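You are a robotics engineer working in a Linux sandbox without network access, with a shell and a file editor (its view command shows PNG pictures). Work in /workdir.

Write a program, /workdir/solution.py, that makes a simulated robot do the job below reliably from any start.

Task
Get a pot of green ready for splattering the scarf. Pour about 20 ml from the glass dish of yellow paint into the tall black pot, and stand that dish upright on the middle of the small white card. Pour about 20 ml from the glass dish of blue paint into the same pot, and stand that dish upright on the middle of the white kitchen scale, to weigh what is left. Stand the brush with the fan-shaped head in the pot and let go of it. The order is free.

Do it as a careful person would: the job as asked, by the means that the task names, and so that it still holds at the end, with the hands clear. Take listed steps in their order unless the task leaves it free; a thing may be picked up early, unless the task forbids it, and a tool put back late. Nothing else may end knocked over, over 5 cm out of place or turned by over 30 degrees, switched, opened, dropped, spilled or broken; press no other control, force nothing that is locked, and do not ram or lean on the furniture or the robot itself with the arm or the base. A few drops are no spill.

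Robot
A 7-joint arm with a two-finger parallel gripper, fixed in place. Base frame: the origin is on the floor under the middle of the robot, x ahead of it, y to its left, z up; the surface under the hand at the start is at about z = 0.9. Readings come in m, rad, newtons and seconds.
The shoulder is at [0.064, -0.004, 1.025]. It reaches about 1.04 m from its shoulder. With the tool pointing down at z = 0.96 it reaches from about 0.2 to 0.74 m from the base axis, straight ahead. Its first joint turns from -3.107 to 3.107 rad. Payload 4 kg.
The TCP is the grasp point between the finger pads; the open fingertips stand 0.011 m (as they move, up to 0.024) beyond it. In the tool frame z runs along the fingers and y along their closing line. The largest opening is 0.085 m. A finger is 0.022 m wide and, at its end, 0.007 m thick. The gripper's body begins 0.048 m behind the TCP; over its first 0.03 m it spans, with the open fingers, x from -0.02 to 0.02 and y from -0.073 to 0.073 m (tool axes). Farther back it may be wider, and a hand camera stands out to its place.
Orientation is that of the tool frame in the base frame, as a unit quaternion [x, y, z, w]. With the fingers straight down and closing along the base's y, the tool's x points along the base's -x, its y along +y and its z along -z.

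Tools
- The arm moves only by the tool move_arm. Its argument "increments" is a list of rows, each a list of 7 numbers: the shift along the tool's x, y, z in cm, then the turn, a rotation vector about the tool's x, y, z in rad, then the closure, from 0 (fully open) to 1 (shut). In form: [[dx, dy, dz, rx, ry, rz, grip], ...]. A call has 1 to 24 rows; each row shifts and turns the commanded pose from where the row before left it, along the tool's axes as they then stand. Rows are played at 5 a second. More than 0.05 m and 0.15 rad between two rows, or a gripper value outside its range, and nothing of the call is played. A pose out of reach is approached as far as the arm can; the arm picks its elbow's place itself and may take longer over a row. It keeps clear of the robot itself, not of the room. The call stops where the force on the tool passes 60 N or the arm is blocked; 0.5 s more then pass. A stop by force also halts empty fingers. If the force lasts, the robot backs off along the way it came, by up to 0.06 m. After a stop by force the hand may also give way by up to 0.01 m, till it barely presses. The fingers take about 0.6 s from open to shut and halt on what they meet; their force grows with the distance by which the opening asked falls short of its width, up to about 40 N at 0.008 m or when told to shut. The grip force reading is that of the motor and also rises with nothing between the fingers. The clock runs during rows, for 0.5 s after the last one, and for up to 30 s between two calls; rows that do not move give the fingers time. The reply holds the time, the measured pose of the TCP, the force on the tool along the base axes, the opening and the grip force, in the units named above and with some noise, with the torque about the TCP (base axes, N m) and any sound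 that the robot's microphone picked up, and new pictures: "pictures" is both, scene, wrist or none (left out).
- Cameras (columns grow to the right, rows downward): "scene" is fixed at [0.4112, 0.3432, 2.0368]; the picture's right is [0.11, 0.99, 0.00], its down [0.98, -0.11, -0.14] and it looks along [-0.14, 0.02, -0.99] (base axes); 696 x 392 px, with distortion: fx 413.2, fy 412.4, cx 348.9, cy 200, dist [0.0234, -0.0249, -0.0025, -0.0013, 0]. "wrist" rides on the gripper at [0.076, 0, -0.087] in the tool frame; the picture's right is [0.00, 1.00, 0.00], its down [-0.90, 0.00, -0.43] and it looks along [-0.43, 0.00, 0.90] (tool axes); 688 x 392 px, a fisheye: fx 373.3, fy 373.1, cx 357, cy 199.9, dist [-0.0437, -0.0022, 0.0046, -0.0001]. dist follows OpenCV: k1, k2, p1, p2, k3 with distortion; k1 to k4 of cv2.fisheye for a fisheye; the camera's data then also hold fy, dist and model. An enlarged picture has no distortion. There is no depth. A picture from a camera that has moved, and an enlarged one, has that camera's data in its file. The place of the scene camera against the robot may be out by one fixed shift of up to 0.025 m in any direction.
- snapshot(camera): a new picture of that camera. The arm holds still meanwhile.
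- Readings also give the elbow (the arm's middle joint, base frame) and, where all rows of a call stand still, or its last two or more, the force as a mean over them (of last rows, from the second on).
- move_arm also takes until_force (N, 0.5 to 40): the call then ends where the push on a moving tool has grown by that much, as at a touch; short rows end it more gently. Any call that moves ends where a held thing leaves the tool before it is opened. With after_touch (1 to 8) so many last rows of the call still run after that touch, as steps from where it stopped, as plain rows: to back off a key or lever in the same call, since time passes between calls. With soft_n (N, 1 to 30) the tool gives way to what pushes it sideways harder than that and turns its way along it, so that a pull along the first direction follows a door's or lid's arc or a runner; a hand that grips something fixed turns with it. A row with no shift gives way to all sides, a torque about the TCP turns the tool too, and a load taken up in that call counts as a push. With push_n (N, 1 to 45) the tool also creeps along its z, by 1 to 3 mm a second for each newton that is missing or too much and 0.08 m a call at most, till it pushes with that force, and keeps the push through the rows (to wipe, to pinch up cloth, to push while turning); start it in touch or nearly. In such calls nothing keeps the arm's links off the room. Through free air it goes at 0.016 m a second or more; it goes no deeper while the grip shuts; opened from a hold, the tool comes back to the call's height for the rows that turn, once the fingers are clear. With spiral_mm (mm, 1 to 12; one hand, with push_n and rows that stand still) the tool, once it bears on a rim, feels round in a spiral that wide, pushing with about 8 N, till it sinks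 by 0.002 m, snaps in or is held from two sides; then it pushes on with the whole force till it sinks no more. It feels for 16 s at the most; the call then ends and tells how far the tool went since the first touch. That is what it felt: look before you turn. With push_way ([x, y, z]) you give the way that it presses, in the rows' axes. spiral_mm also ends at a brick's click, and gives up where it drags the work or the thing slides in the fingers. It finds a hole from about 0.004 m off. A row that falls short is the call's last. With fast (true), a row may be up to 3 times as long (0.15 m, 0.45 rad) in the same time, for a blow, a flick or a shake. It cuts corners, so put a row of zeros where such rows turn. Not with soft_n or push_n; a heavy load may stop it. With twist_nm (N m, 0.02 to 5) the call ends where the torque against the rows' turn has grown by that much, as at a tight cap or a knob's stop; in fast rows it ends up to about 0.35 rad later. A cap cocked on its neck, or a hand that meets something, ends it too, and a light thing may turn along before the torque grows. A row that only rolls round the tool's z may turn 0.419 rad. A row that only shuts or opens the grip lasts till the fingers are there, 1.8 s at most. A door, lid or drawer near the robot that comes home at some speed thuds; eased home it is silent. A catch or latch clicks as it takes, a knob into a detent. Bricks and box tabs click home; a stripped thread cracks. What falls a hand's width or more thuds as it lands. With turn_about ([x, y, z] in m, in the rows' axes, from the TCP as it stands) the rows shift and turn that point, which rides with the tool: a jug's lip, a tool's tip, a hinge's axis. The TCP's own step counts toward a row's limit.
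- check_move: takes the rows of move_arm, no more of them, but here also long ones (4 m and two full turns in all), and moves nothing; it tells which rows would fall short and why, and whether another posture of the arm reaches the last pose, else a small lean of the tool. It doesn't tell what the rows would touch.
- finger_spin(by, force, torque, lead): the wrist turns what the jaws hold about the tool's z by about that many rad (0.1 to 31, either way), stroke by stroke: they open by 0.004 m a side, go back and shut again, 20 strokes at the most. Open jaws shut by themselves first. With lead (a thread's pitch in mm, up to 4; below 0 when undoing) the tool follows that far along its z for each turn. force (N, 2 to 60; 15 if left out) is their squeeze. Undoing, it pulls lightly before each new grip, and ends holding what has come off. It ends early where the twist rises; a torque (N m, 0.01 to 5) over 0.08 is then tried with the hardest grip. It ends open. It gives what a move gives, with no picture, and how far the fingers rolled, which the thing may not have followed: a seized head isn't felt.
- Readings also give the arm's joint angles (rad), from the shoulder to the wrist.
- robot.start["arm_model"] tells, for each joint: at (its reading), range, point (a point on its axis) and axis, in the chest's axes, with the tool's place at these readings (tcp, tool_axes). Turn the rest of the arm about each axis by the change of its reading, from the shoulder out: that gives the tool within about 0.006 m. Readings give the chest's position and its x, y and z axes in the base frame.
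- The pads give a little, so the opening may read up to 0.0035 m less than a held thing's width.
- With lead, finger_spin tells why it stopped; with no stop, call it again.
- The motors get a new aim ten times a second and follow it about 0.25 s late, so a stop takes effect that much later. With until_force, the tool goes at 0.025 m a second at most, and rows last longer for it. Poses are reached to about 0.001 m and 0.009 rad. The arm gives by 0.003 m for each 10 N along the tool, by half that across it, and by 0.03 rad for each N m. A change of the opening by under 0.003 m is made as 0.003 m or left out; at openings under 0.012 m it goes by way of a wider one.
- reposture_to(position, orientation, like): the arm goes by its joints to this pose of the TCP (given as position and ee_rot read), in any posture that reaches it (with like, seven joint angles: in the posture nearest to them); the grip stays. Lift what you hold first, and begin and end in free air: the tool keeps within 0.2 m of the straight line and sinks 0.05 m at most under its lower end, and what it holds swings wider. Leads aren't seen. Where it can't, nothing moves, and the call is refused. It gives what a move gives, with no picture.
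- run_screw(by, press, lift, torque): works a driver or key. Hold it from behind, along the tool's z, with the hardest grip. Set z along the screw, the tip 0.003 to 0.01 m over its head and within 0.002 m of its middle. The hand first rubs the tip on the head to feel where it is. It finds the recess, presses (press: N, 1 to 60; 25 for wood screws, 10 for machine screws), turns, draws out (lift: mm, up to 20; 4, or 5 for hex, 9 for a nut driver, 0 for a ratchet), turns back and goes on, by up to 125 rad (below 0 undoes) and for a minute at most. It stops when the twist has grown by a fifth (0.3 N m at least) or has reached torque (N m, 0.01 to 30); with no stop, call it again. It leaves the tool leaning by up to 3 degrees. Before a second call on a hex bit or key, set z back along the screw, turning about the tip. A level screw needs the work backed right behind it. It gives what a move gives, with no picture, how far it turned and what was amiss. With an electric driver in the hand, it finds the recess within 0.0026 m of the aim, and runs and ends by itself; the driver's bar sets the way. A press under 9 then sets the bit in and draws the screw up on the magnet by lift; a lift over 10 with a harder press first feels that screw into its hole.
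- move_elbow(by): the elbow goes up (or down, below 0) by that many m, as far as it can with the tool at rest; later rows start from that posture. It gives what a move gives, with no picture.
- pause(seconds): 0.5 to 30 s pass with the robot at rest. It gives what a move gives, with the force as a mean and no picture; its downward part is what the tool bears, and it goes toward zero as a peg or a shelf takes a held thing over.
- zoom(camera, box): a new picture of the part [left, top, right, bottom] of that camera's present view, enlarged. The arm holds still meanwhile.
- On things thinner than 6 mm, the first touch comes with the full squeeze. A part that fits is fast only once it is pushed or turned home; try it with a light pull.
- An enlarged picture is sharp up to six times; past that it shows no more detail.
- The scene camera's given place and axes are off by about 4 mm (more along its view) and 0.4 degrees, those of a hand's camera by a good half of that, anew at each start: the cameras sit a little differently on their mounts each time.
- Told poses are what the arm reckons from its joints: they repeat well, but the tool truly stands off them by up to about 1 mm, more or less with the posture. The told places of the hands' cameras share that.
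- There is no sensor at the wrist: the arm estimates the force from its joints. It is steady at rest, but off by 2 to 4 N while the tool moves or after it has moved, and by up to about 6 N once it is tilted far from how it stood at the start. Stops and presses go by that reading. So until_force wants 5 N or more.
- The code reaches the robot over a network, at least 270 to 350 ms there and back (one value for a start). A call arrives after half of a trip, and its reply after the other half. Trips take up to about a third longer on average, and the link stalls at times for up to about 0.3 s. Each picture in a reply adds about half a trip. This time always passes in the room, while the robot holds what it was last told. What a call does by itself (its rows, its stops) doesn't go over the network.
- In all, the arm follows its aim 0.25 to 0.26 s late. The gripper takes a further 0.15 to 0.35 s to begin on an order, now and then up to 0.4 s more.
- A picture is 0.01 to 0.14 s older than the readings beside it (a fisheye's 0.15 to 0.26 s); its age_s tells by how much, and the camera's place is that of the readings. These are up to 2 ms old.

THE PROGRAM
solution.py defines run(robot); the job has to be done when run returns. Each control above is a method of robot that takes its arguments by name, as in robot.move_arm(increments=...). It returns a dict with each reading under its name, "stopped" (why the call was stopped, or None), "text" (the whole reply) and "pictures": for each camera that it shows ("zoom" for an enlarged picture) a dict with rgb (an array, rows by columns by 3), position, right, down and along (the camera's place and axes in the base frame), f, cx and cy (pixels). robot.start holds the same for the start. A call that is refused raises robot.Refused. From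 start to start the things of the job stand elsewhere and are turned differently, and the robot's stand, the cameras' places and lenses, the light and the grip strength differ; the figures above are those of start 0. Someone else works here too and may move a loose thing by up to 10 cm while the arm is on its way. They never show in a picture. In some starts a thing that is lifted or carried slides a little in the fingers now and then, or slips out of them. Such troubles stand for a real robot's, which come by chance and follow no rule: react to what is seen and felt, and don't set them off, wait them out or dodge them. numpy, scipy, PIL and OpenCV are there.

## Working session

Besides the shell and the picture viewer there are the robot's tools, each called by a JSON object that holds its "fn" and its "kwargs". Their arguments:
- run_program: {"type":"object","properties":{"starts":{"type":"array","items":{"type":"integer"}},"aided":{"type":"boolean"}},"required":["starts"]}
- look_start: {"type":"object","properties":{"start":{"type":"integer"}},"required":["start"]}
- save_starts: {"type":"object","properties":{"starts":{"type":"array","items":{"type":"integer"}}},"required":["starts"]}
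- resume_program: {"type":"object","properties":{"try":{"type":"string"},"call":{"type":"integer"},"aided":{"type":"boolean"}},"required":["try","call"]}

Start 0 reads:
clock: 0.0
position: [0.2984, 0.2288, 1.2361]
ee_rot: [-0.002, 1.0, -0.001, 0.001]
ft_force: [0.0, 0.0, 0.0]
moment: [0.0, 0.0, 0.0]
opening: 0.0851
gripper_force: 0.0
joint angles: [0.81, 0.077, 0.054, 1.166, -0.003, 1.899, 2.388]
elbow: [0.0859, 0.0202, 1.4441]
chest position: [0.0001, 0.0, 1.0249]
chest axes: [[1.0, 0.0, 0.0], [0.0, 1.0, 0.0], [0.0, 0.0, 1.0]]
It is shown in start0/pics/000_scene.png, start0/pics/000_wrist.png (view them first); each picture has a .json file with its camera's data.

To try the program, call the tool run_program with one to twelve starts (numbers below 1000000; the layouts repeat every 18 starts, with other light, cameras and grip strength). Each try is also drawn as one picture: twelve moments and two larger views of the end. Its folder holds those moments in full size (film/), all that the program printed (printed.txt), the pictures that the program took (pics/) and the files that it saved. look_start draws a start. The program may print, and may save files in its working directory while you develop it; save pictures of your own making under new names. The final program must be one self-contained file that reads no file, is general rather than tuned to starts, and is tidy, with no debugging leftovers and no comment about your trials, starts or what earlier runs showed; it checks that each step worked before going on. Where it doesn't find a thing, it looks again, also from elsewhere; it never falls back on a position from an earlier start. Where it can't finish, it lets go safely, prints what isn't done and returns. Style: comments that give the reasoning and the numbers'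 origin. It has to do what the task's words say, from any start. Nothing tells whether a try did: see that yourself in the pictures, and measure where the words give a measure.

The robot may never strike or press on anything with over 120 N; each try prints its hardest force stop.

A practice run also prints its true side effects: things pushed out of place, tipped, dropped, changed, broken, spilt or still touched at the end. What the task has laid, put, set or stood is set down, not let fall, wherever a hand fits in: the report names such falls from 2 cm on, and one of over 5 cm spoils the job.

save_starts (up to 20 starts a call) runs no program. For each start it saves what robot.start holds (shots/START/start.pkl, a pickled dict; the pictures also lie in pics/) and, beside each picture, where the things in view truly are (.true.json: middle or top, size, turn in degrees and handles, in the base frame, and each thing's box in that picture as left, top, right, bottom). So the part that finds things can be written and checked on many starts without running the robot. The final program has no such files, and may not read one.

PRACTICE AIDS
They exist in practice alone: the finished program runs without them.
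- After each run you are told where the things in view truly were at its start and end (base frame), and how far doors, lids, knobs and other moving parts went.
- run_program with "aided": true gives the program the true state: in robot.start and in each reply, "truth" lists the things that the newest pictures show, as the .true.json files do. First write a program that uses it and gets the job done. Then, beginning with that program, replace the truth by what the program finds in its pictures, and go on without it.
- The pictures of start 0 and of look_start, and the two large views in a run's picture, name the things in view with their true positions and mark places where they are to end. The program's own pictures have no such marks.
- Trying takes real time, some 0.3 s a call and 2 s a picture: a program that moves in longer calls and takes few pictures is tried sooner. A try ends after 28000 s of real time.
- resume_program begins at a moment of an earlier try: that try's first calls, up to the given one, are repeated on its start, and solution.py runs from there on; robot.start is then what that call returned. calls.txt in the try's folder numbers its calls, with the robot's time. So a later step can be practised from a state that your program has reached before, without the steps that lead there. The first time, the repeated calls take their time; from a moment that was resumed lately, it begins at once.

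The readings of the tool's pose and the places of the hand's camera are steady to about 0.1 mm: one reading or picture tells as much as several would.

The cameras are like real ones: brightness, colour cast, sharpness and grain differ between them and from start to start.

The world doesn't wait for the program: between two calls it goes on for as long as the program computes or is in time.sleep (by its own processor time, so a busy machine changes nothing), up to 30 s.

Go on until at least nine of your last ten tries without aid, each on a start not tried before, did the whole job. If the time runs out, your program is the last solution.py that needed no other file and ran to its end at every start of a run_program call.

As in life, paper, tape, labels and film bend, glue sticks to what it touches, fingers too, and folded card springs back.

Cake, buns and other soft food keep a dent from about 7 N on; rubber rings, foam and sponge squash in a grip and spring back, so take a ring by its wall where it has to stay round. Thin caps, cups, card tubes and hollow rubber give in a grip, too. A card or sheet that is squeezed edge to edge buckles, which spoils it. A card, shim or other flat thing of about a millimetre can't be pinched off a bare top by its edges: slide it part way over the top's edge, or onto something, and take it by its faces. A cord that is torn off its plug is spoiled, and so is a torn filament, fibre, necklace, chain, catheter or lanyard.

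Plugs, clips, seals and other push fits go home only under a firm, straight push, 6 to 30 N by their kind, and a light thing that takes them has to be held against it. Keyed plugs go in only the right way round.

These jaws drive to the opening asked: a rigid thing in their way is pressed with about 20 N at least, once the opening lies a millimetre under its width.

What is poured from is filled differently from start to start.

```bash
cd /workdir; ls -laR . | head -50; cat start0/pics/*.json; nproc; python3 -c "import cv2, scipy, numpy; print(cv2.__version__, scipy.__version__, numpy.__version__)"
```

```text
.:
total 16
drwxr-xr-x  4 agent agent 4096 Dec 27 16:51 .
drwxr-xr-x 22 root  root  4096 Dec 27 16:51 ..
drwxr-xr-x  2 agent agent 4096 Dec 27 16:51 pics
drwxr-xr-x  3 agent agent 4096 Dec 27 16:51 start0

./pics:
total 8
drwxr-xr-x 2 agent agent 4096 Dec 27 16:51 .
drwxr-xr-x 4 agent agent 4096 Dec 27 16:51 ..

./start0:
total 12
drwxr-xr-x 3 agent agent 4096 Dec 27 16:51 .
drwxr-xr-x 4 agent agent 4096 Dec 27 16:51 ..
drwxr-xr-x 2 agent agent 4096 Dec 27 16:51 pics

./start0/pics:
total 796
drwxr-xr-x 2 agent agent   4096 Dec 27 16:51 .
drwxr-xr-x 3 agent agent   4096 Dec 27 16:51 ..
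-rw-r--r-- 1 agent agent    277 Jan  1  1970 000_scene.json
-rw-r--r-- 1 agent agent 369259 Jan  1  1970 000_scene.png
-rw-r--r-- 1 agent agent    274 Jan  1  1970 000_wrist.json
-rw-r--r-- 1 agent agent 422310 Jan  1  1970 000_wrist.png
{"position": [0.4112, 0.3432, 2.0368], "right": [0.1107, 0.9939, 0.0], "down": [0.9836, -0.1096, -0.1433], "along": [-0.1424, 0.0159, -0.9897], "f": 413.2, "cx": 348.9, "cy": 200.0, "fy": 412.4, "dist": [0.0234, -0.0249, -0.0025, -0.0013, 0], "model": "radial", "age_s": 0.055}{"position": [0.2217, 0.2281, 1.3232], "right": [-0.0022, 1.0, -0.0005], "down": [0.9025, 0.0023, 0.4306], "along": [0.4306, 0.0005, -0.9025], "f": 373.3, "cx": 357.0, "cy": 199.9, "fy": 373.1, "dist": [-0.0437, -0.0022, 0.0046, -0.0001], "model": "fisheye", "age_s": 0.171}2
4.12.0 1.16.1 2.3.5
```

View /workdir/start0/pics/000_scene.png

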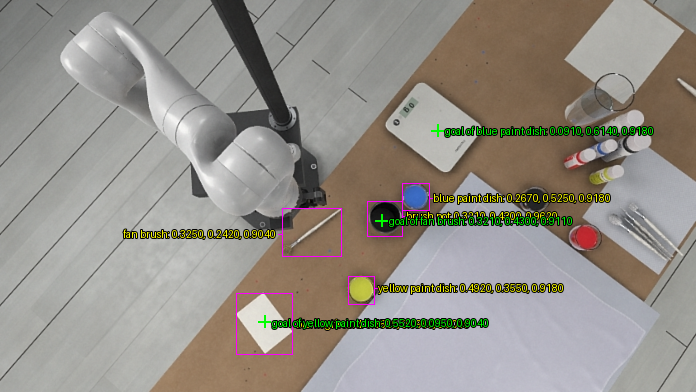

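View /workdir/start0/pics/000_wrist.png

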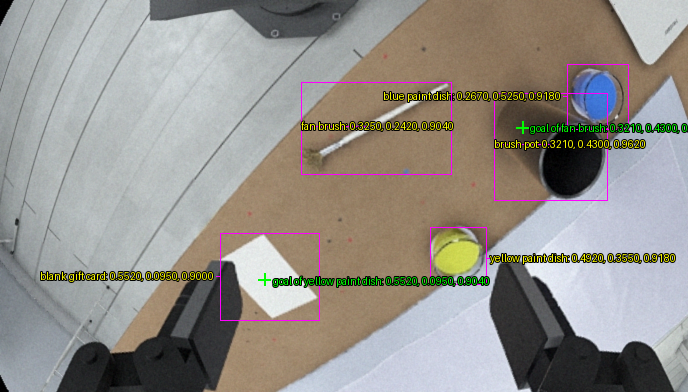

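{"fn": "save_starts", "kwargs": {"starts": [0,1,2,3,4,5,6,7,8,9,10,11,12,13,14,15,16,17]}}

```text
shots/0: start.pkl, pics/000_scene.true.json, pics/000_wrist.true.json
shots/1: start.pkl, pics/000_scene.true.json, pics/000_wrist.true.json
shots/2: start.pkl, pics/000_scene.true.json, pics/000_wrist.true.json
shots/3: start.pkl, pics/000_scene.true.json, pics/000_wrist.true.json
shots/4: start.pkl, pics/000_scene.true.json, pics/000_wrist.true.json
shots/5: start.pkl, pics/000_scene.true.json, pics/000_wrist.true.json
shots/6: start.pkl, pics/000_scene.true.json, pics/000_wrist.true.json
shots/7: start.pkl, pics/000_scene.true.json, pics/000_wrist.true.json
shots/8: start.pkl, pics/000_scene.true.json, pics/000_wrist.true.json
shots/9: start.pkl, pics/000_scene.true.json, pics/000_wrist.true.json
shots/10: start.pkl, pics/000_scene.true.json, pics/000_wrist.true.json
shots/11: start.pkl, pics/000_scene.true.json, pics/000_wrist.true.json
shots/12: start.pkl, pics/000_scene.true.json, pics/000_wrist.true.json
shots/13: start.pkl, pics/000_scene.true.json, pics/000_wrist.true.json
shots/14: start.pkl, pics/000_scene.true.json, pics/000_wrist.true.json
shots/15: start.pkl, pics/000_scene.true.json, pics/000_wrist.true.json
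shots/16: start.pkl, pics/000_scene.true.json, pics/000_wrist.true.json
shots/17: start.pkl, pics/000_scene.true.json, pics/000_wrist.true.json
```

```bash
cd /workdir; ls -R shots/0; cat shots/0/pics/000_scene.true.json; echo; cat shots/0/pics/000_wrist.true.json; echo; python3 -c "
import pickle
s=pickle.load(open('shots/0/start.pkl','rb'))
for k,v in s.items():
    if k=='pictures':
        for c,p in v.items():
            print(c,{a:(b if a!='rgb' else b.shape) for a,b in p.items()})
    else: print(k,v)
"
```

```text
shots/0:
pics
start.pkl

shots/0/pics:
000_scene.json
000_scene.png
000_scene.true.json
000_wrist.json
000_wrist.png
000_wrist.true.json
{"time_s": 0.0, "things": [{"name": "yellow paint dish", "centre": [0.492, 0.355, 0.918], "size": [0.069, 0.069, 0.036], "yaw": -130.0, "tilt": 0, "foot_top_z": [0.9, 0.936], "box": [348, 276, 374, 304]}, {"name": "brush pot", "centre": [0.321, 0.43, 0.962], "size": [0.08, 0.08, 0.125], "yaw": 74.0, "tilt": 0, "foot_top_z": [0.9, 1.025], "box": [367, 201, 402, 236]}, {"name": "blank gift card", "centre": [0.552, 0.095, 0.9], "size": [0.127, 0.089, 0.001], "yaw": -148.0, "tilt": 0, "foot_top_z": [0.9, 0.901], "box": [236, 293, 292, 354]}, {"name": "blue paint dish", "centre": [0.267, 0.525, 0.918], "size": [0.069, 0.069, 0.036], "yaw": 41.0, "tilt": 0, "foot_top_z": [0.9, 0.936], "box": [402, 183, 429, 210]}, {"name": "kitchen scale pan", "top": [0.091, 0.614, 0.918], "size": [0.146, 0.14], "yaw": -45.0}, {"name": "fan brush", "centre": [0.325, 0.242, 0.904], "size": [0.189, 0.037, 0.008], "yaw": -59.0, "tilt": 1, "foot_top_z": [0.899, 0.909], "box": [282, 208, 341, 256]}]}
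{"time_s": 0.0, "things": [{"name": "yellow paint dish", "centre": [0.492, 0.355, 0.918], "size": [0.069, 0.069, 0.036], "yaw": -130.0, "tilt": 0, "foot_top_z": [0.9, 0.936], "box": [430, 227, 486, 284]}, {"name": "brush pot", "centre": [0.321, 0.43, 0.962], "size": [0.08, 0.08, 0.125], "yaw": 74.0, "tilt": 0, "foot_top_z": [0.9, 1.025], "box": [494, 93, 607, 200]}, {"name": "blank gift card", "centre": [0.552, 0.095, 0.9], "size": [0.127, 0.089, 0.001], "yaw": -148.0, "tilt": 0, "foot_top_z": [0.9, 0.901], "box": [220, 233, 319, 320]}, {"name": "blue paint dish", "centre": [0.267, 0.525, 0.918], "size": [0.069, 0.069, 0.036], "yaw": 41.0, "tilt": 0, "foot_top_z": [0.9, 0.936], "box": [567, 64, 628, 129]}, {"name": "kitchen scale pan", "top": [0.091, 0.614, 0.918], "size": [0.146, 0.14], "yaw": -45.0}, {"name": "fan brush", "centre": [0.325, 0.242, 0.904], "size": [0.189, 0.037, 0.008], "yaw": -59.0, "tilt": 1, "foot_top_z": [0.899, 0.909], "box": [301, 82, 451, 174]}]}
stopped None
text clock: 0.0
position: [0.2984, 0.2288, 1.2361]
ee_rot: [-0.002, 1.0, -0.001, 0.001]
ft_force: [0.0, 0.0, 0.0]
moment: [0.0, 0.0, 0.0]
opening: 0.0851
gripper_force: 0.0
joint angles: [0.81, 0.077, 0.054, 1.166, -0.003, 1.899, 2.388]
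elbow: [0.0859, 0.0202, 1.4441]
chest position: [0.0001, 0.0, 1.0249]
chest axes: [[1.0, 0.0, 0.0], [0.0, 1.0, 0.0], [0.0, 0.0, 1.0]]
clock 0.0
position [0.2984, 0.2288, 1.2361]
ee_rot [-0.002, 1.0, -0.001, 0.001]
ft_force [0.0, 0.0, 0.0]
moment [0.0, 0.0, 0.0]
opening 0.0851
gripper_force 0.0
joint angles [0.81, 0.077, 0.054, 1.166, -0.003, 1.899, 2.388]
elbow [0.0859, 0.0202, 1.4441]
chest position [0.0001, 0.0, 1.0249]
chest axes [[1.0, 0.0, 0.0], [0.0, 1.0, 0.0], [0.0, 0.0, 1.0]]
scene {'position': array([0.4112, 0.3432, 2.0368]), 'right': array([0.1107, 0.9939, 0.    ]), 'down': array([ 0.9836, -0.1096, -0.1433]), 'along': array([-0.1424,  0.0159, -0.9897]), 'f': 413.2, 'cx': 348.9, 'cy': 200.0, 'fy': 412.4, 'dist': array([ 0.0234, -0.0249, -0.0025, -0.0013,  0.    ]), 'model': 'radial', 'age_s': 0.055, 'rgb': (392, 696, 3)}
wrist {'position': array([0.2217, 0.2281, 1.3232]), 'right': array([-2.2e-03,  1.0e+00, -5.0e-04]), 'down': array([0.9025, 0.0023, 0.4306]), 'along': array([ 4.306e-01,  5.000e-04, -9.025e-01]), 'f': 373.3, 'cx': 357.0, 'cy': 199.9, 'fy': 373.1, 'dist': array([-0.0437, -0.0022,  0.0046, -0.0001]), 'model': 'fisheye', 'age_s': 0.171, 'rgb': (392, 688, 3)}
arm_model {'at': [0.81036, 0.07662, 0.0548, 1.16588, -0.00279, 1.89892, 2.38778], 'range': [[-3.05433, 3.05433], [-2.19911, 2.19911], [-3.05433, 3.05433], [0.03491, 2.53073], [-3.05433, 3.05433], [-2.04204, 2.04204], [-3.05433, 3.05433]], 'point': [[0.06, 0.0, -0.1284], [0.0639, -0.0037, 0.0], [0.0796, 0.0036, 0.2098], [0.0863, 0.0199, 0.4195], [0.2254, 0.16, 0.4867], [0.2981, 0.229, 0.5209], [0.2982, 0.229, 0.3534]], 'axis': [[0.0, 0.0, 1.0], [-0.7245, 0.6892, 0.0], [-0.0527, -0.0554, -0.9971], [-0.6858, 0.7278, -0.0042], [-0.688, -0.6501, -0.3225], [-0.6864, 0.7272, -0.0016], [-0.0013, 0.001,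 1.0]], 'slides': [False, False, False, False, False, False, False], 'tcp': [0.2984, 0.2288, 0.2114], 'tool_axes': [[-1.0, -0.0027, -0.0013], [-0.0027, 1.0, -0.001], [0.0013, -0.001, -1.0]]}
```

```bash
cd /workdir; python3 -c "
import pickle,json,numpy as np
for i in range(18):
    s=pickle.load(open(f'shots/{i}/start.pkl','rb'))
    t=json.load(open(f'shots/{i}/pics/000_scene.true.json'))
    print('==',i,s['position'],s['ee_rot'],s['joint angles'],s['chest position'],s['arm_model']['point'][1],s['pictures']['scene']['position'],s['pictures']['scene']['along'],s['pictures']['scene']['f'])
    for th in t['things']:
        c=th.get('centre',th.get('top'))
        print('   ',th['name'],c,th['size'],th['yaw'],th.get('tilt'),th.get('foot_top_z'), 'r=%.2f'%np.hypot(c[0],c[1]))
"
python3 -c "
import pickle,numpy as np,cv2
for cam in ['scene','wrist']:
  for g in range(3):
    ims=[]
    for i in range(g*6,g*6+6):
        s=pickle.load(open(f'/workdir/shots/{i}/start.pkl','rb'))
        im=s['pictures'][cam]['rgb'][:,:,::-1].copy()
        cv2.putText(im,str(i),(5,25),0,0.9,(0,0,255),2)
        ims.append(im)
    cv2.imwrite(f'/workdir/m_{cam}{g}.png',np.vstack([np.hstack(ims[k:k+2]) for k in (0,2,4)]))
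"
```

```text
== 0 [0.2984, 0.2288, 1.2361] [-0.002, 1.0, -0.001, 0.001] [0.81, 0.077, 0.054, 1.166, -0.003, 1.899, 2.388] [0.0001, 0.0, 1.0249] [0.0639, -0.0037, 0.0] [0.4112 0.3432 2.0368] [-0.1424  0.0159 -0.9897] 413.2
    yellow paint dish [0.492, 0.355, 0.918] [0.069, 0.069, 0.036] -130.0 0 [0.9, 0.936] r=0.61
    brush pot [0.321, 0.43, 0.962] [0.08, 0.08, 0.125] 74.0 0 [0.9, 1.025] r=0.54
    blank gift card [0.552, 0.095, 0.9] [0.127, 0.089, 0.001] -148.0 0 [0.9, 0.901] r=0.56
    blue paint dish [0.267, 0.525, 0.918] [0.069, 0.069, 0.036] 41.0 0 [0.9, 0.936] r=0.59
    kitchen scale pan [0.091, 0.614, 0.918] [0.146, 0.14] -45.0 None None r=0.62
    fan brush [0.325, 0.242, 0.904] [0.189, 0.037, 0.008] -59.0 1 [0.899, 0.909] r=0.41
== 1 [0.3956, 0.2341, 1.2361] [0.0, 1.0, 0.0, 0.0] [0.515, 0.29, -0.154, 0.904, 0.047, 1.951, 2.498] [-0.0, 0.0001, 1.0248] [0.0626, -0.0047, 0.0] [0.4588 0.2954 2.0701] [-0.1424 -0.0557 -0.9882] 525.6
    yellow paint dish [0.555, 0.278, 0.918] [0.069, 0.069, 0.036] -167.0 0 [0.9, 0.936] r=0.62
    brush pot [0.463, 0.363, 0.962] [0.08, 0.08, 0.125] 138.0 0 [0.9, 1.025] r=0.59
    blank gift card [0.641, -0.053, 0.9] [0.127, 0.089, 0.001] 149.0 0 [0.9, 0.901] r=0.64
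    blue paint dish [0.314, 0.429, 0.918] [0.069, 0.069, 0.036] 154.0 0 [0.9, 0.936] r=0.53
    kitchen scale pan [0.161, 0.543, 0.918] [0.146, 0.14] -45.0 None None r=0.57
    fan brush [0.281, 0.328, 0.904] [0.189, 0.037, 0.008] 127.0 1 [0.899, 0.909] r=0.43
== 2 [0.3042, 0.2206, 1.236] [0.0, 1.0, 0.0, 0.0] [0.75, 0.075, 0.024, 1.169, -0.002, 1.899, 2.414] [-0.0001, -0.0, 1.0248] [0.0637, -0.0039, 0.0] [0.4154 0.4696 1.99  ] [-0.1629 -0.1777 -0.9705] 525.6
    yellow paint dish [0.472, 0.321, 0.918] [0.069, 0.069, 0.036] -87.0 0 [0.9, 0.936] r=0.57
    brush pot [0.365, 0.386, 0.962] [0.08, 0.08, 0.125] 132.0 0 [0.9, 1.025] r=0.53
    blank gift card [0.487, 0.067, 0.9] [0.127, 0.089, 0.001] -63.0 0 [0.9, 0.901] r=0.49
    blue paint dish [0.3, 0.503, 0.918] [0.069, 0.069, 0.036] 158.0 0 [0.9, 0.936] r=0.59
    kitchen scale pan [0.126, 0.578, 0.918] [0.146, 0.14] -45.0 None None r=0.59
    fan brush [0.299, 0.274, 0.904] [0.189, 0.037, 0.008] -65.0 1 [0.899, 0.909] r=0.41
== 3 [0.3194, 0.3304, 1.236] [-0.001, 1.0, 0.0, 0.0] [0.941, 0.312, 0.068, 0.866, -0.023, 1.965, 2.258] [-0.0, -0.0001, 1.0248] [0.0643, -0.0032, 0.0] [0.5011 0.2987 2.0564] [-0.1927  0.0361 -0.9806] 377.5
    yellow paint dish [0.468, 0.296, 0.918] [0.069, 0.069, 0.036] 55.0 0 [0.9, 0.936] r=0.55
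    brush pot [0.382, 0.413, 0.962] [0.08, 0.08, 0.125] -163.0 0 [0.9, 1.025] r=0.56
    blank gift card [0.588, 0.062, 0.9] [0.127, 0.089, 0.001] -173.0 0 [0.9, 0.901] r=0.59
    blue paint dish [0.237, 0.533, 0.918] [0.069, 0.069, 0.036] 152.0 0 [0.9, 0.936] r=0.58
    kitchen scale pan [0.09, 0.614, 0.918] [0.146, 0.14] -45.0 None None r=0.62
    fan brush [0.371, 0.23, 0.904] [0.189, 0.037, 0.008] 138.0 1 [0.899, 0.909] r=0.44Traceback (most recent call last):
  File "<string>", line 9, in <module>
    print('   ',th['name'],c,th['size'],th['yaw'],th.get('tilt'),th.get('foot_top_z'), 'r=%.2f'%np.hypot(c[0],c[1]))
                             ~~^^^^^^^^
KeyError: 'size'
```

View /workdir/m_scene0.png

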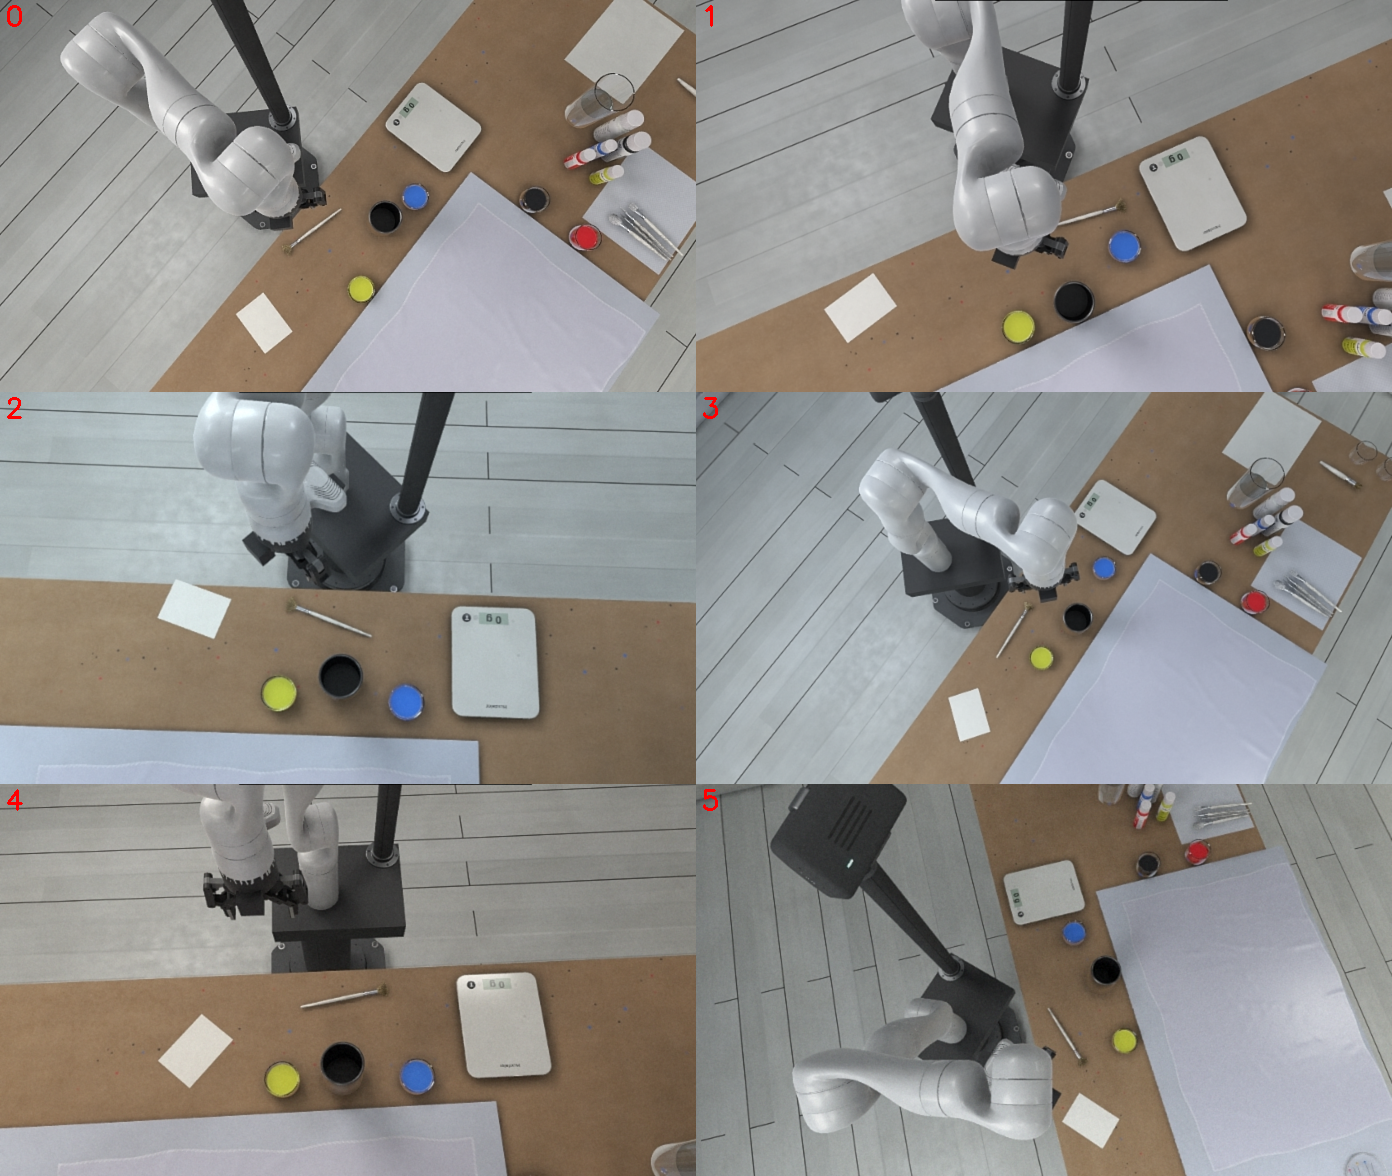

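View /workdir/m_scene1.png

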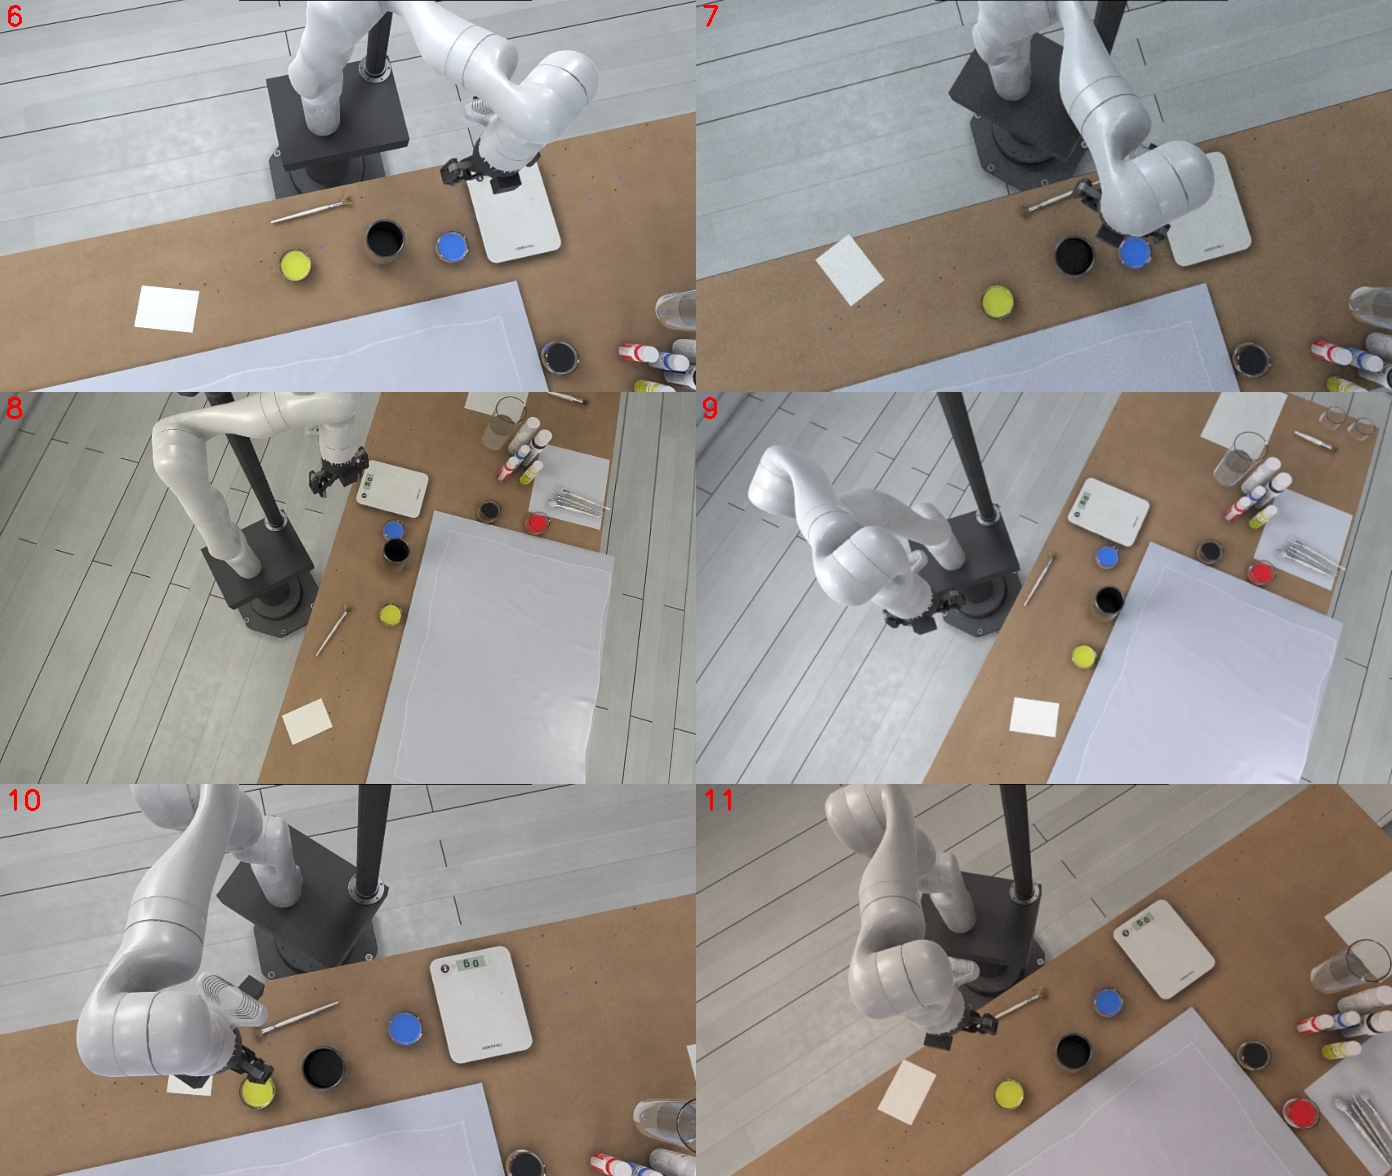

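View /workdir/m_scene2.png

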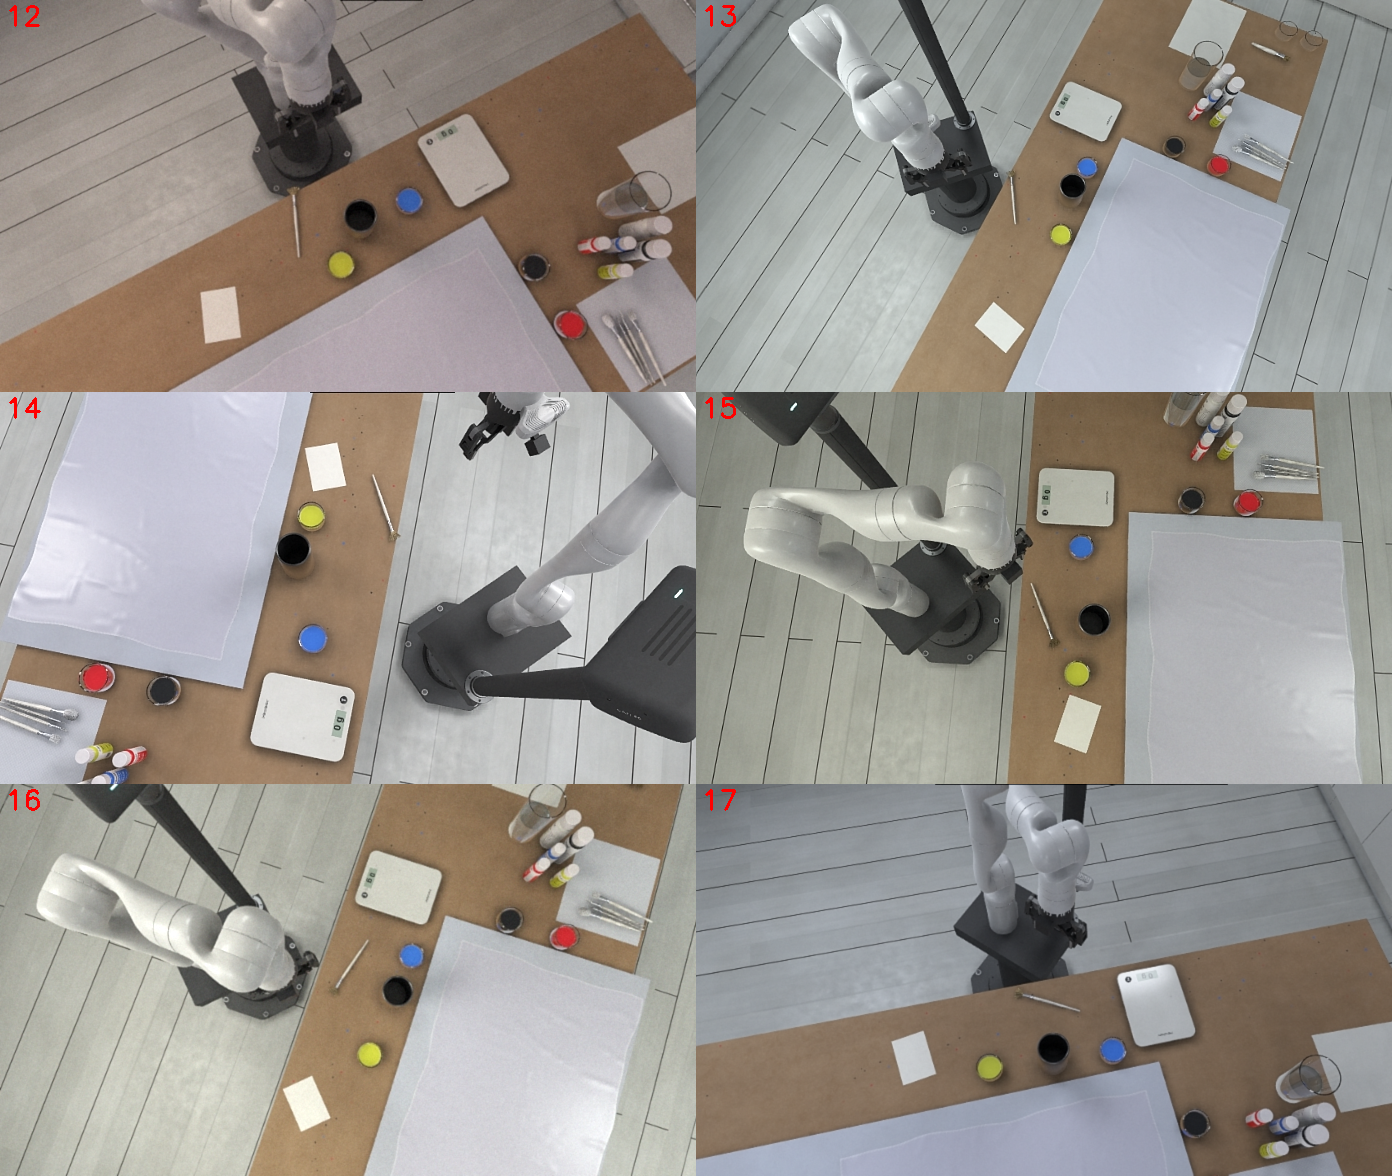

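```bash
cd /workdir; python3 -c "
import pickle,json,numpy as np
for i in range(18):
    s=pickle.load(open(f'shots/{i}/start.pkl','rb'))
    t=json.load(open(f'shots/{i}/pics/000_scene.true.json'))
    print('==',i,s['position'],s['ee_rot'],s['joint angles'],s['arm_model']['point'][1],s['pictures']['scene']['position'],s['pictures']['scene']['f'], s['pictures']['wrist']['f'],s['pictures']['wrist']['model'])
    o=[]
    for th in t['things']:
        c=th.get('centre',th.get('top'))
        if 'size' not in th: print(th); continue
        o.append('%s %s %s'%(th['name'][:9],c[:2],th.get('yaw') if 'paint' not in th['name'] and 'pot' not in th['name'] else ''))
        if th['size'] not in ([0.069, 0.069, 0.036],[0.08, 0.08, 0.125],[0.127, 0.089, 0.001],[0.146, 0.14],[0.189, 0.037, 0.008]): print(th)
    print('   ',' | '.join(o))
"

```

```text
== 0 [0.2984, 0.2288, 1.2361] [-0.002, 1.0, -0.001, 0.001] [0.81, 0.077, 0.054, 1.166, -0.003, 1.899, 2.388] [0.0639, -0.0037, 0.0] [0.4112 0.3432 2.0368] 413.2 373.3 fisheye
    yellow pa [0.492, 0.355]  | brush pot [0.321, 0.43]  | blank gif [0.552, 0.095] -148.0 | blue pain [0.267, 0.525]  | kitchen s [0.091, 0.614] -45.0 | fan brush [0.325, 0.242] -59.0
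== 1 [0.3956, 0.2341, 1.2361] [0.0, 1.0, 0.0, 0.0] [0.515, 0.29, -0.154, 0.904, 0.047, 1.951, 2.498] [0.0626, -0.0047, 0.0] [0.4588 0.2954 2.0701] 525.6 373.3 fisheye
    yellow pa [0.555, 0.278]  | brush pot [0.463, 0.363]  | blank gif [0.641, -0.053] 149.0 | blue pain [0.314, 0.429]  | kitchen s [0.161, 0.543] -45.0 | fan brush [0.281, 0.328] 127.0
== 2 [0.3042, 0.2206, 1.236] [0.0, 1.0, 0.0, 0.0] [0.75, 0.075, 0.024, 1.169, -0.002, 1.899, 2.414] [0.0637, -0.0039, 0.0] [0.4154 0.4696 1.99  ] 525.6 373.3 fisheye
    yellow pa [0.472, 0.321]  | brush pot [0.365, 0.386]  | blank gif [0.487, 0.067] -63.0 | blue pain [0.3, 0.503]  | kitchen s [0.126, 0.578] -45.0 | fan brush [0.299, 0.274] -65.0
== 3 [0.3194, 0.3304, 1.236] [-0.001, 1.0, 0.0, 0.0] [0.941, 0.312, 0.068, 0.866, -0.023, 1.965, 2.258] [0.0643, -0.0032, 0.0] [0.5011 0.2987 2.0564] 377.5 373.3 fisheye
{'name': 'kitchen scale tare button', 'centre': [0.056, 0.501, 0.919], 'handles': [[0.056, 0.501, 0.921]], 'moves': 'slides', 'axis': [0.0, 0.0, -1.0], 'now': -0.0, 'shut_open': [0.0, 0.002], 'box': [384, 120, 389, 126]}
    yellow pa [0.468, 0.296]  | brush pot [0.382, 0.413]  | blank gif [0.588, 0.062] -173.0 | blue pain [0.237, 0.533]  | kitchen s [0.09, 0.614] -45.0 | fan brush [0.371, 0.23] 138.0
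== 4 [0.3677, -0.0794, 1.2358] [0.0, 1.0, 0.0, 0.0] [0.22, 0.038, 0.511, 1.213, -0.019, 1.897, -2.857] [0.0612, -0.0052, 0.0] [0.7574 0.0465 1.9827] 525.6 373.3 fisheye
    yellow pa [0.576, -0.085]  | brush pot [0.57, 0.035]  | blank gif [0.503, -0.264] 139.0 | blue pain [0.583, 0.182]  | kitchen s [0.498, 0.37] -90.0 | fan brush [0.405, 0.047] 100.0
== 5 [0.3769, 0.0014, 1.2361] [0.0, 1.0, 0.0, 0.001] [1.967, -0.41, 1.281, 1.229, 0.435, 1.995, 2.621] [0.065, 0.0021, 0.0] [0.3943 0.0335 2.0202] 391.3 373.3 fisheye
    yellow pa [0.536, 0.219]  | brush pot [0.394, 0.34]  | blank gif [0.56, -0.013] 178.0 | blue pain [0.258, 0.425]  | kitchen s [0.126, 0.508] -45.0 | fan brush [0.39, 0.15] -28.0
== 6 [0.4051, 0.2179, 1.2359] [0.0, 1.0, 0.0, 0.0] [0.442, 0.288, -0.197, 0.908, 0.061, 1.951, 2.532] [0.0623, -0.0049, 0.0] [ 0.5914 -0.0389  2.0935] 525.6 373.3 fisheye
{'name': 'kitchen scale tare button', 'centre': [0.344, 0.315, 0.919], 'handles': [[0.344, 0.315, 0.921]], 'moves': 'slides', 'axis': [0.0, 0.0, -1.0], 'now': -0.0, 'shut_open': [0.0, 0.002], 'box': [476, 176, 484, 182]}
{'name': 'kitchen scale', 'centre': [0.43, 0.37, 0.909], 'size': [0.17, 0.22, 0.018], 'yaw': -90.0, 'tilt': 0, 'foot_top_z': [0.9, 0.918], 'box': [466, 161, 561, 263]}
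    yellow pa [0.451, -0.135]  | brush pot [0.449, 0.061]  | blank gif [0.483, -0.428] 72.0 | blue pain [0.485, 0.212]  | kitchen s [0.448, 0.37] -90.0 | fan brush [0.336, -0.076] 94.0 | kitchen s [0.43, 0.37] -90.0
== 7 [0.2953, 0.3529, 1.2364] [0.0, 1.0, 0.001, 0.0] [0.991, 0.323, 0.023, 0.85, -0.009, 1.967, 2.169] [0.0645, -0.0029, 0.0] [0.3967 0.2897 2.0724] 525.6 373.3 fisheye
{'name': 'kitchen scale tare button', 'centre': [0.127, 0.431, 0.919], 'handles': [[0.127, 0.431, 0.921]], 'moves': 'slides', 'axis': [0.0, 0.0, -1.0], 'now': -0.0, 'shut_open': [0.0, 0.002]}
{'name': 'kitchen scale', 'centre': [0.148, 0.53, 0.909], 'size': [0.17, 0.22, 0.018], 'yaw': -45.0, 'tilt': 0, 'foot_top_z': [0.9, 0.918], 'box': [471, 152, 556, 266]}
    yellow pa [0.536, 0.249]  | brush pot [0.375, 0.339]  | blank gif [0.635, -0.062] 68.0 | blue pain [0.302, 0.452]  | kitchen s [0.161, 0.543] -45.0 | fan brush [0.277, 0.254] -39.0 | kitchen s [0.148, 0.53] -45.0
== 8 [0.177, 0.3322, 1.236] [0.0, 1.0, 0.0, 0.0] [1.23, 0.131, 0.003, 1.103, 0.0, 1.906, 1.915] [0.0651, -0.0018, 0.0] [0.6041 0.125  2.0601] 365.9 373.3 fisheye
{'name': 'kitchen scale tare button', 'centre': [0.091, 0.466, 0.919], 'handles': [[0.091, 0.466, 0.921]], 'moves': 'slides', 'axis': [0.0, 0.0, -1.0], 'now': -0.0, 'shut_open': [0.0, 0.002], 'box': [361, 101, 367, 106]}
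{'name': 'kitchen scale', 'centre': [0.113, 0.566, 0.909], 'size': [0.17, 0.22, 0.018], 'yaw': -45.0, 'tilt': 0, 'foot_top_z': [0.9, 0.918], 'box': [356, 68, 428, 126]}
    yellow pa [0.489, 0.338]  | brush pot [0.339, 0.432]  | blank gif [0.645, -0.04] -95.0 | blue pain [0.25, 0.488]  | kitchen s [0.126, 0.578] -45.0 | fan brush [0.443, 0.158] 118.0 | kitchen s [0.113, 0.566] -45.0
== 9 [0.3762, -0.0088, 1.2359] [0.001, 1.0, -0.001, 0.0] [1.93, -0.4, 1.295, 1.23, 0.426, 1.993, 2.663] [0.065, 0.0019, 0.0] [0.5959 0.1426 2.0115] 374.3 373.3 fisheye
    yellow pa [0.546, 0.292]  | brush pot [0.435, 0.398]  | blank gif [0.655, 0.106] 63.0 | blue pain [0.29, 0.467]  | kitchen s [0.161, 0.543] -45.0 | fan brush [0.282, 0.253] 131.0
== 10 [0.403, 0.2214, 1.2363] [0.001, 1.0, -0.001, 0.0] [0.461, 0.288, -0.18, 0.908, 0.056, 1.951, 2.525] [0.0624, -0.0048, 0.0] [0.3439 0.3784 2.0067] 525.6 373.3 fisheye
    yellow pa [0.472, 0.249]  | brush pot [0.36, 0.338]  | blank gif [0.501, 0.103] -151.0 | blue pain [0.206, 0.429]  | kitchen s [0.09, 0.543] -45.0 | fan brush [0.313, 0.227] -36.0
== 11 [0.4283, 0.1672, 1.2357] [0.0, 1.0, 0.001, 0.0] [0.237, 0.284, -0.304, 0.92, 0.089, 1.948, 2.644] [0.0613, -0.0052, 0.0] [0.513  0.3437 2.037 ] 462.3 373.3 fisheye
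    yellow pa [0.532, 0.251]  | brush pot [0.419, 0.38]  | blank gif [0.568, 0.012] -14.0 | blue pain [0.276, 0.448]  | kitchen s [0.126, 0.578] -45.0 | fan brush [0.329, 0.219] 128.0
== 12 [0.3754, -0.021, 1.2565] [0.0, 1.0, -0.001, 0.0] [1.932, -0.374, 1.347, 1.141, 0.415, 2.051, 2.74] [0.065, 0.0019, 0.0] [ 0.699  -0.1058  2.0697] 441.1 373.3 fisheye
{'name': 'kitchen scale tare button', 'centre': [0.444, 0.265, 0.919], 'handles': [[0.444, 0.265, 0.921]], 'moves': 'slides', 'axis': [0.0, 0.0, -1.0], 'now': -0.0, 'shut_open': [0.0, 0.002], 'box': [426, 139, 433, 145]}
    yellow pa [0.621, -0.104]  | brush pot [0.549, -0.01]  | blank gif [0.586, -0.432] -19.0 | blue pain [0.56, 0.133]  | kitchen s [0.548, 0.32] -90.0 | fan brush [0.463, -0.154] 158.0
== 13 [0.3581, 0.1149, 1.2358] [0.0, 1.0, 0.0, 0.0] [0.227, 0.058, -0.15, 1.189, 0.009, 1.897, 2.768] [0.0612, -0.0052, 0.0] [0.6955 0.2437 2.0568] 351.4 373.3 fisheye
    yellow pa [0.542, 0.364]  | brush pot [0.427, 0.44]  | blank gif [0.749, 0.092] 32.0 | blue pain [0.353, 0.528]  | kitchen s [0.161, 0.614] -45.0 | fan brush [0.364, 0.257] 167.0
== 14 [0.3759, 0.0022, 1.2355] [0.0, 1.0, -0.001, 0.0] [1.943, -0.379, 1.314, 1.232, 0.401, 1.979, 2.662] [0.065, 0.002, 0.0] [0.1282 0.485  2.0302] 449.6 373.3 fisheye
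    yellow pa [0.554, 0.316]  | brush pot [0.471, 0.41]  | blank gif [0.661, 0.205] 157.0 | blue pain [0.288, 0.483]  | kitchen s [0.161, 0.614] -45.0 | fan brush [0.478, 0.141] 163.0
== 15 [0.2911, 0.2388, 1.2359] [0.0, 1.0, 0.0, 0.0] [0.805, 0.082, 0.007, 1.161, 0.0, 1.897, 2.344] [0.0639, -0.0037, 0.0] [0.496 0.165 2.025] 403.5 373.3 fisheye
{'name': 'kitchen scale tare button', 'centre': [0.162, 0.466, 0.919], 'handles': [[0.162, 0.466, 0.921]], 'moves': 'slides', 'axis': [0.0, 0.0, -1.0], 'now': -0.0, 'shut_open': [0.0, 0.002], 'box': [346, 118, 352, 123]}
    yellow pa [0.559, 0.228]  | brush pot [0.484, 0.343]  | blank gif [0.656, 0.143] -61.0 | blue pain [0.308, 0.473]  | kitchen s [0.197, 0.578] -45.0 | fan brush [0.379, 0.267] -21.0
== 16 [0.3028, 0.2224, 1.2356] [0.003, 1.0, 0.0, -0.002] [0.796, 0.075, 0.068, 1.169, -0.007, 1.899, 2.405] [0.0638, -0.0038, 0.0] [0.4348 0.2998 2.0372] 393.4 373.3 fisheye
    yellow pa [0.543, 0.308]  | brush pot [0.421, 0.445]  | blank gif [0.586, 0.09] -2.0 | blue pain [0.346, 0.54]  | kitchen s [0.161, 0.614] -45.0 | fan brush [0.295, 0.369] -61.0
== 17 [0.2258, 0.3008, 1.2362] [0.0, 1.0, 0.0, 0.0] [1.065, 0.11, 0.002, 1.127, 0.0, 1.902, 2.079] [0.0647, -0.0026, 0.0] [0.717  0.5825 2.2944] 525.6 373.3 fisheye
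{'name': 'kitchen scale tare button', 'centre': [0.091, 0.466, 0.919], 'handles': [[0.091, 0.466, 0.921]], 'moves': 'slides', 'axis': [0.0, 0.0, -1.0], 'now': -0.0, 'shut_open': [0.0, 0.002], 'box': [429, 193, 435, 198]}
{'name': 'kitchen scale', 'centre': [0.113, 0.566, 0.909], 'size': [0.17, 0.22, 0.018], 'yaw': -45.0, 'tilt': 0, 'foot_top_z': [0.9, 0.918], 'box': [421, 180, 499, 263]}
    yellow pa [0.511, 0.288]  | brush pot [0.4, 0.413]  | blank gif [0.598, 0.097] -126.0 | blue pain [0.294, 0.535]  | kitchen s [0.126, 0.578] -45.0 | fan brush [0.268, 0.308] -74.0 | kitchen s [0.113, 0.566] -45.0
```

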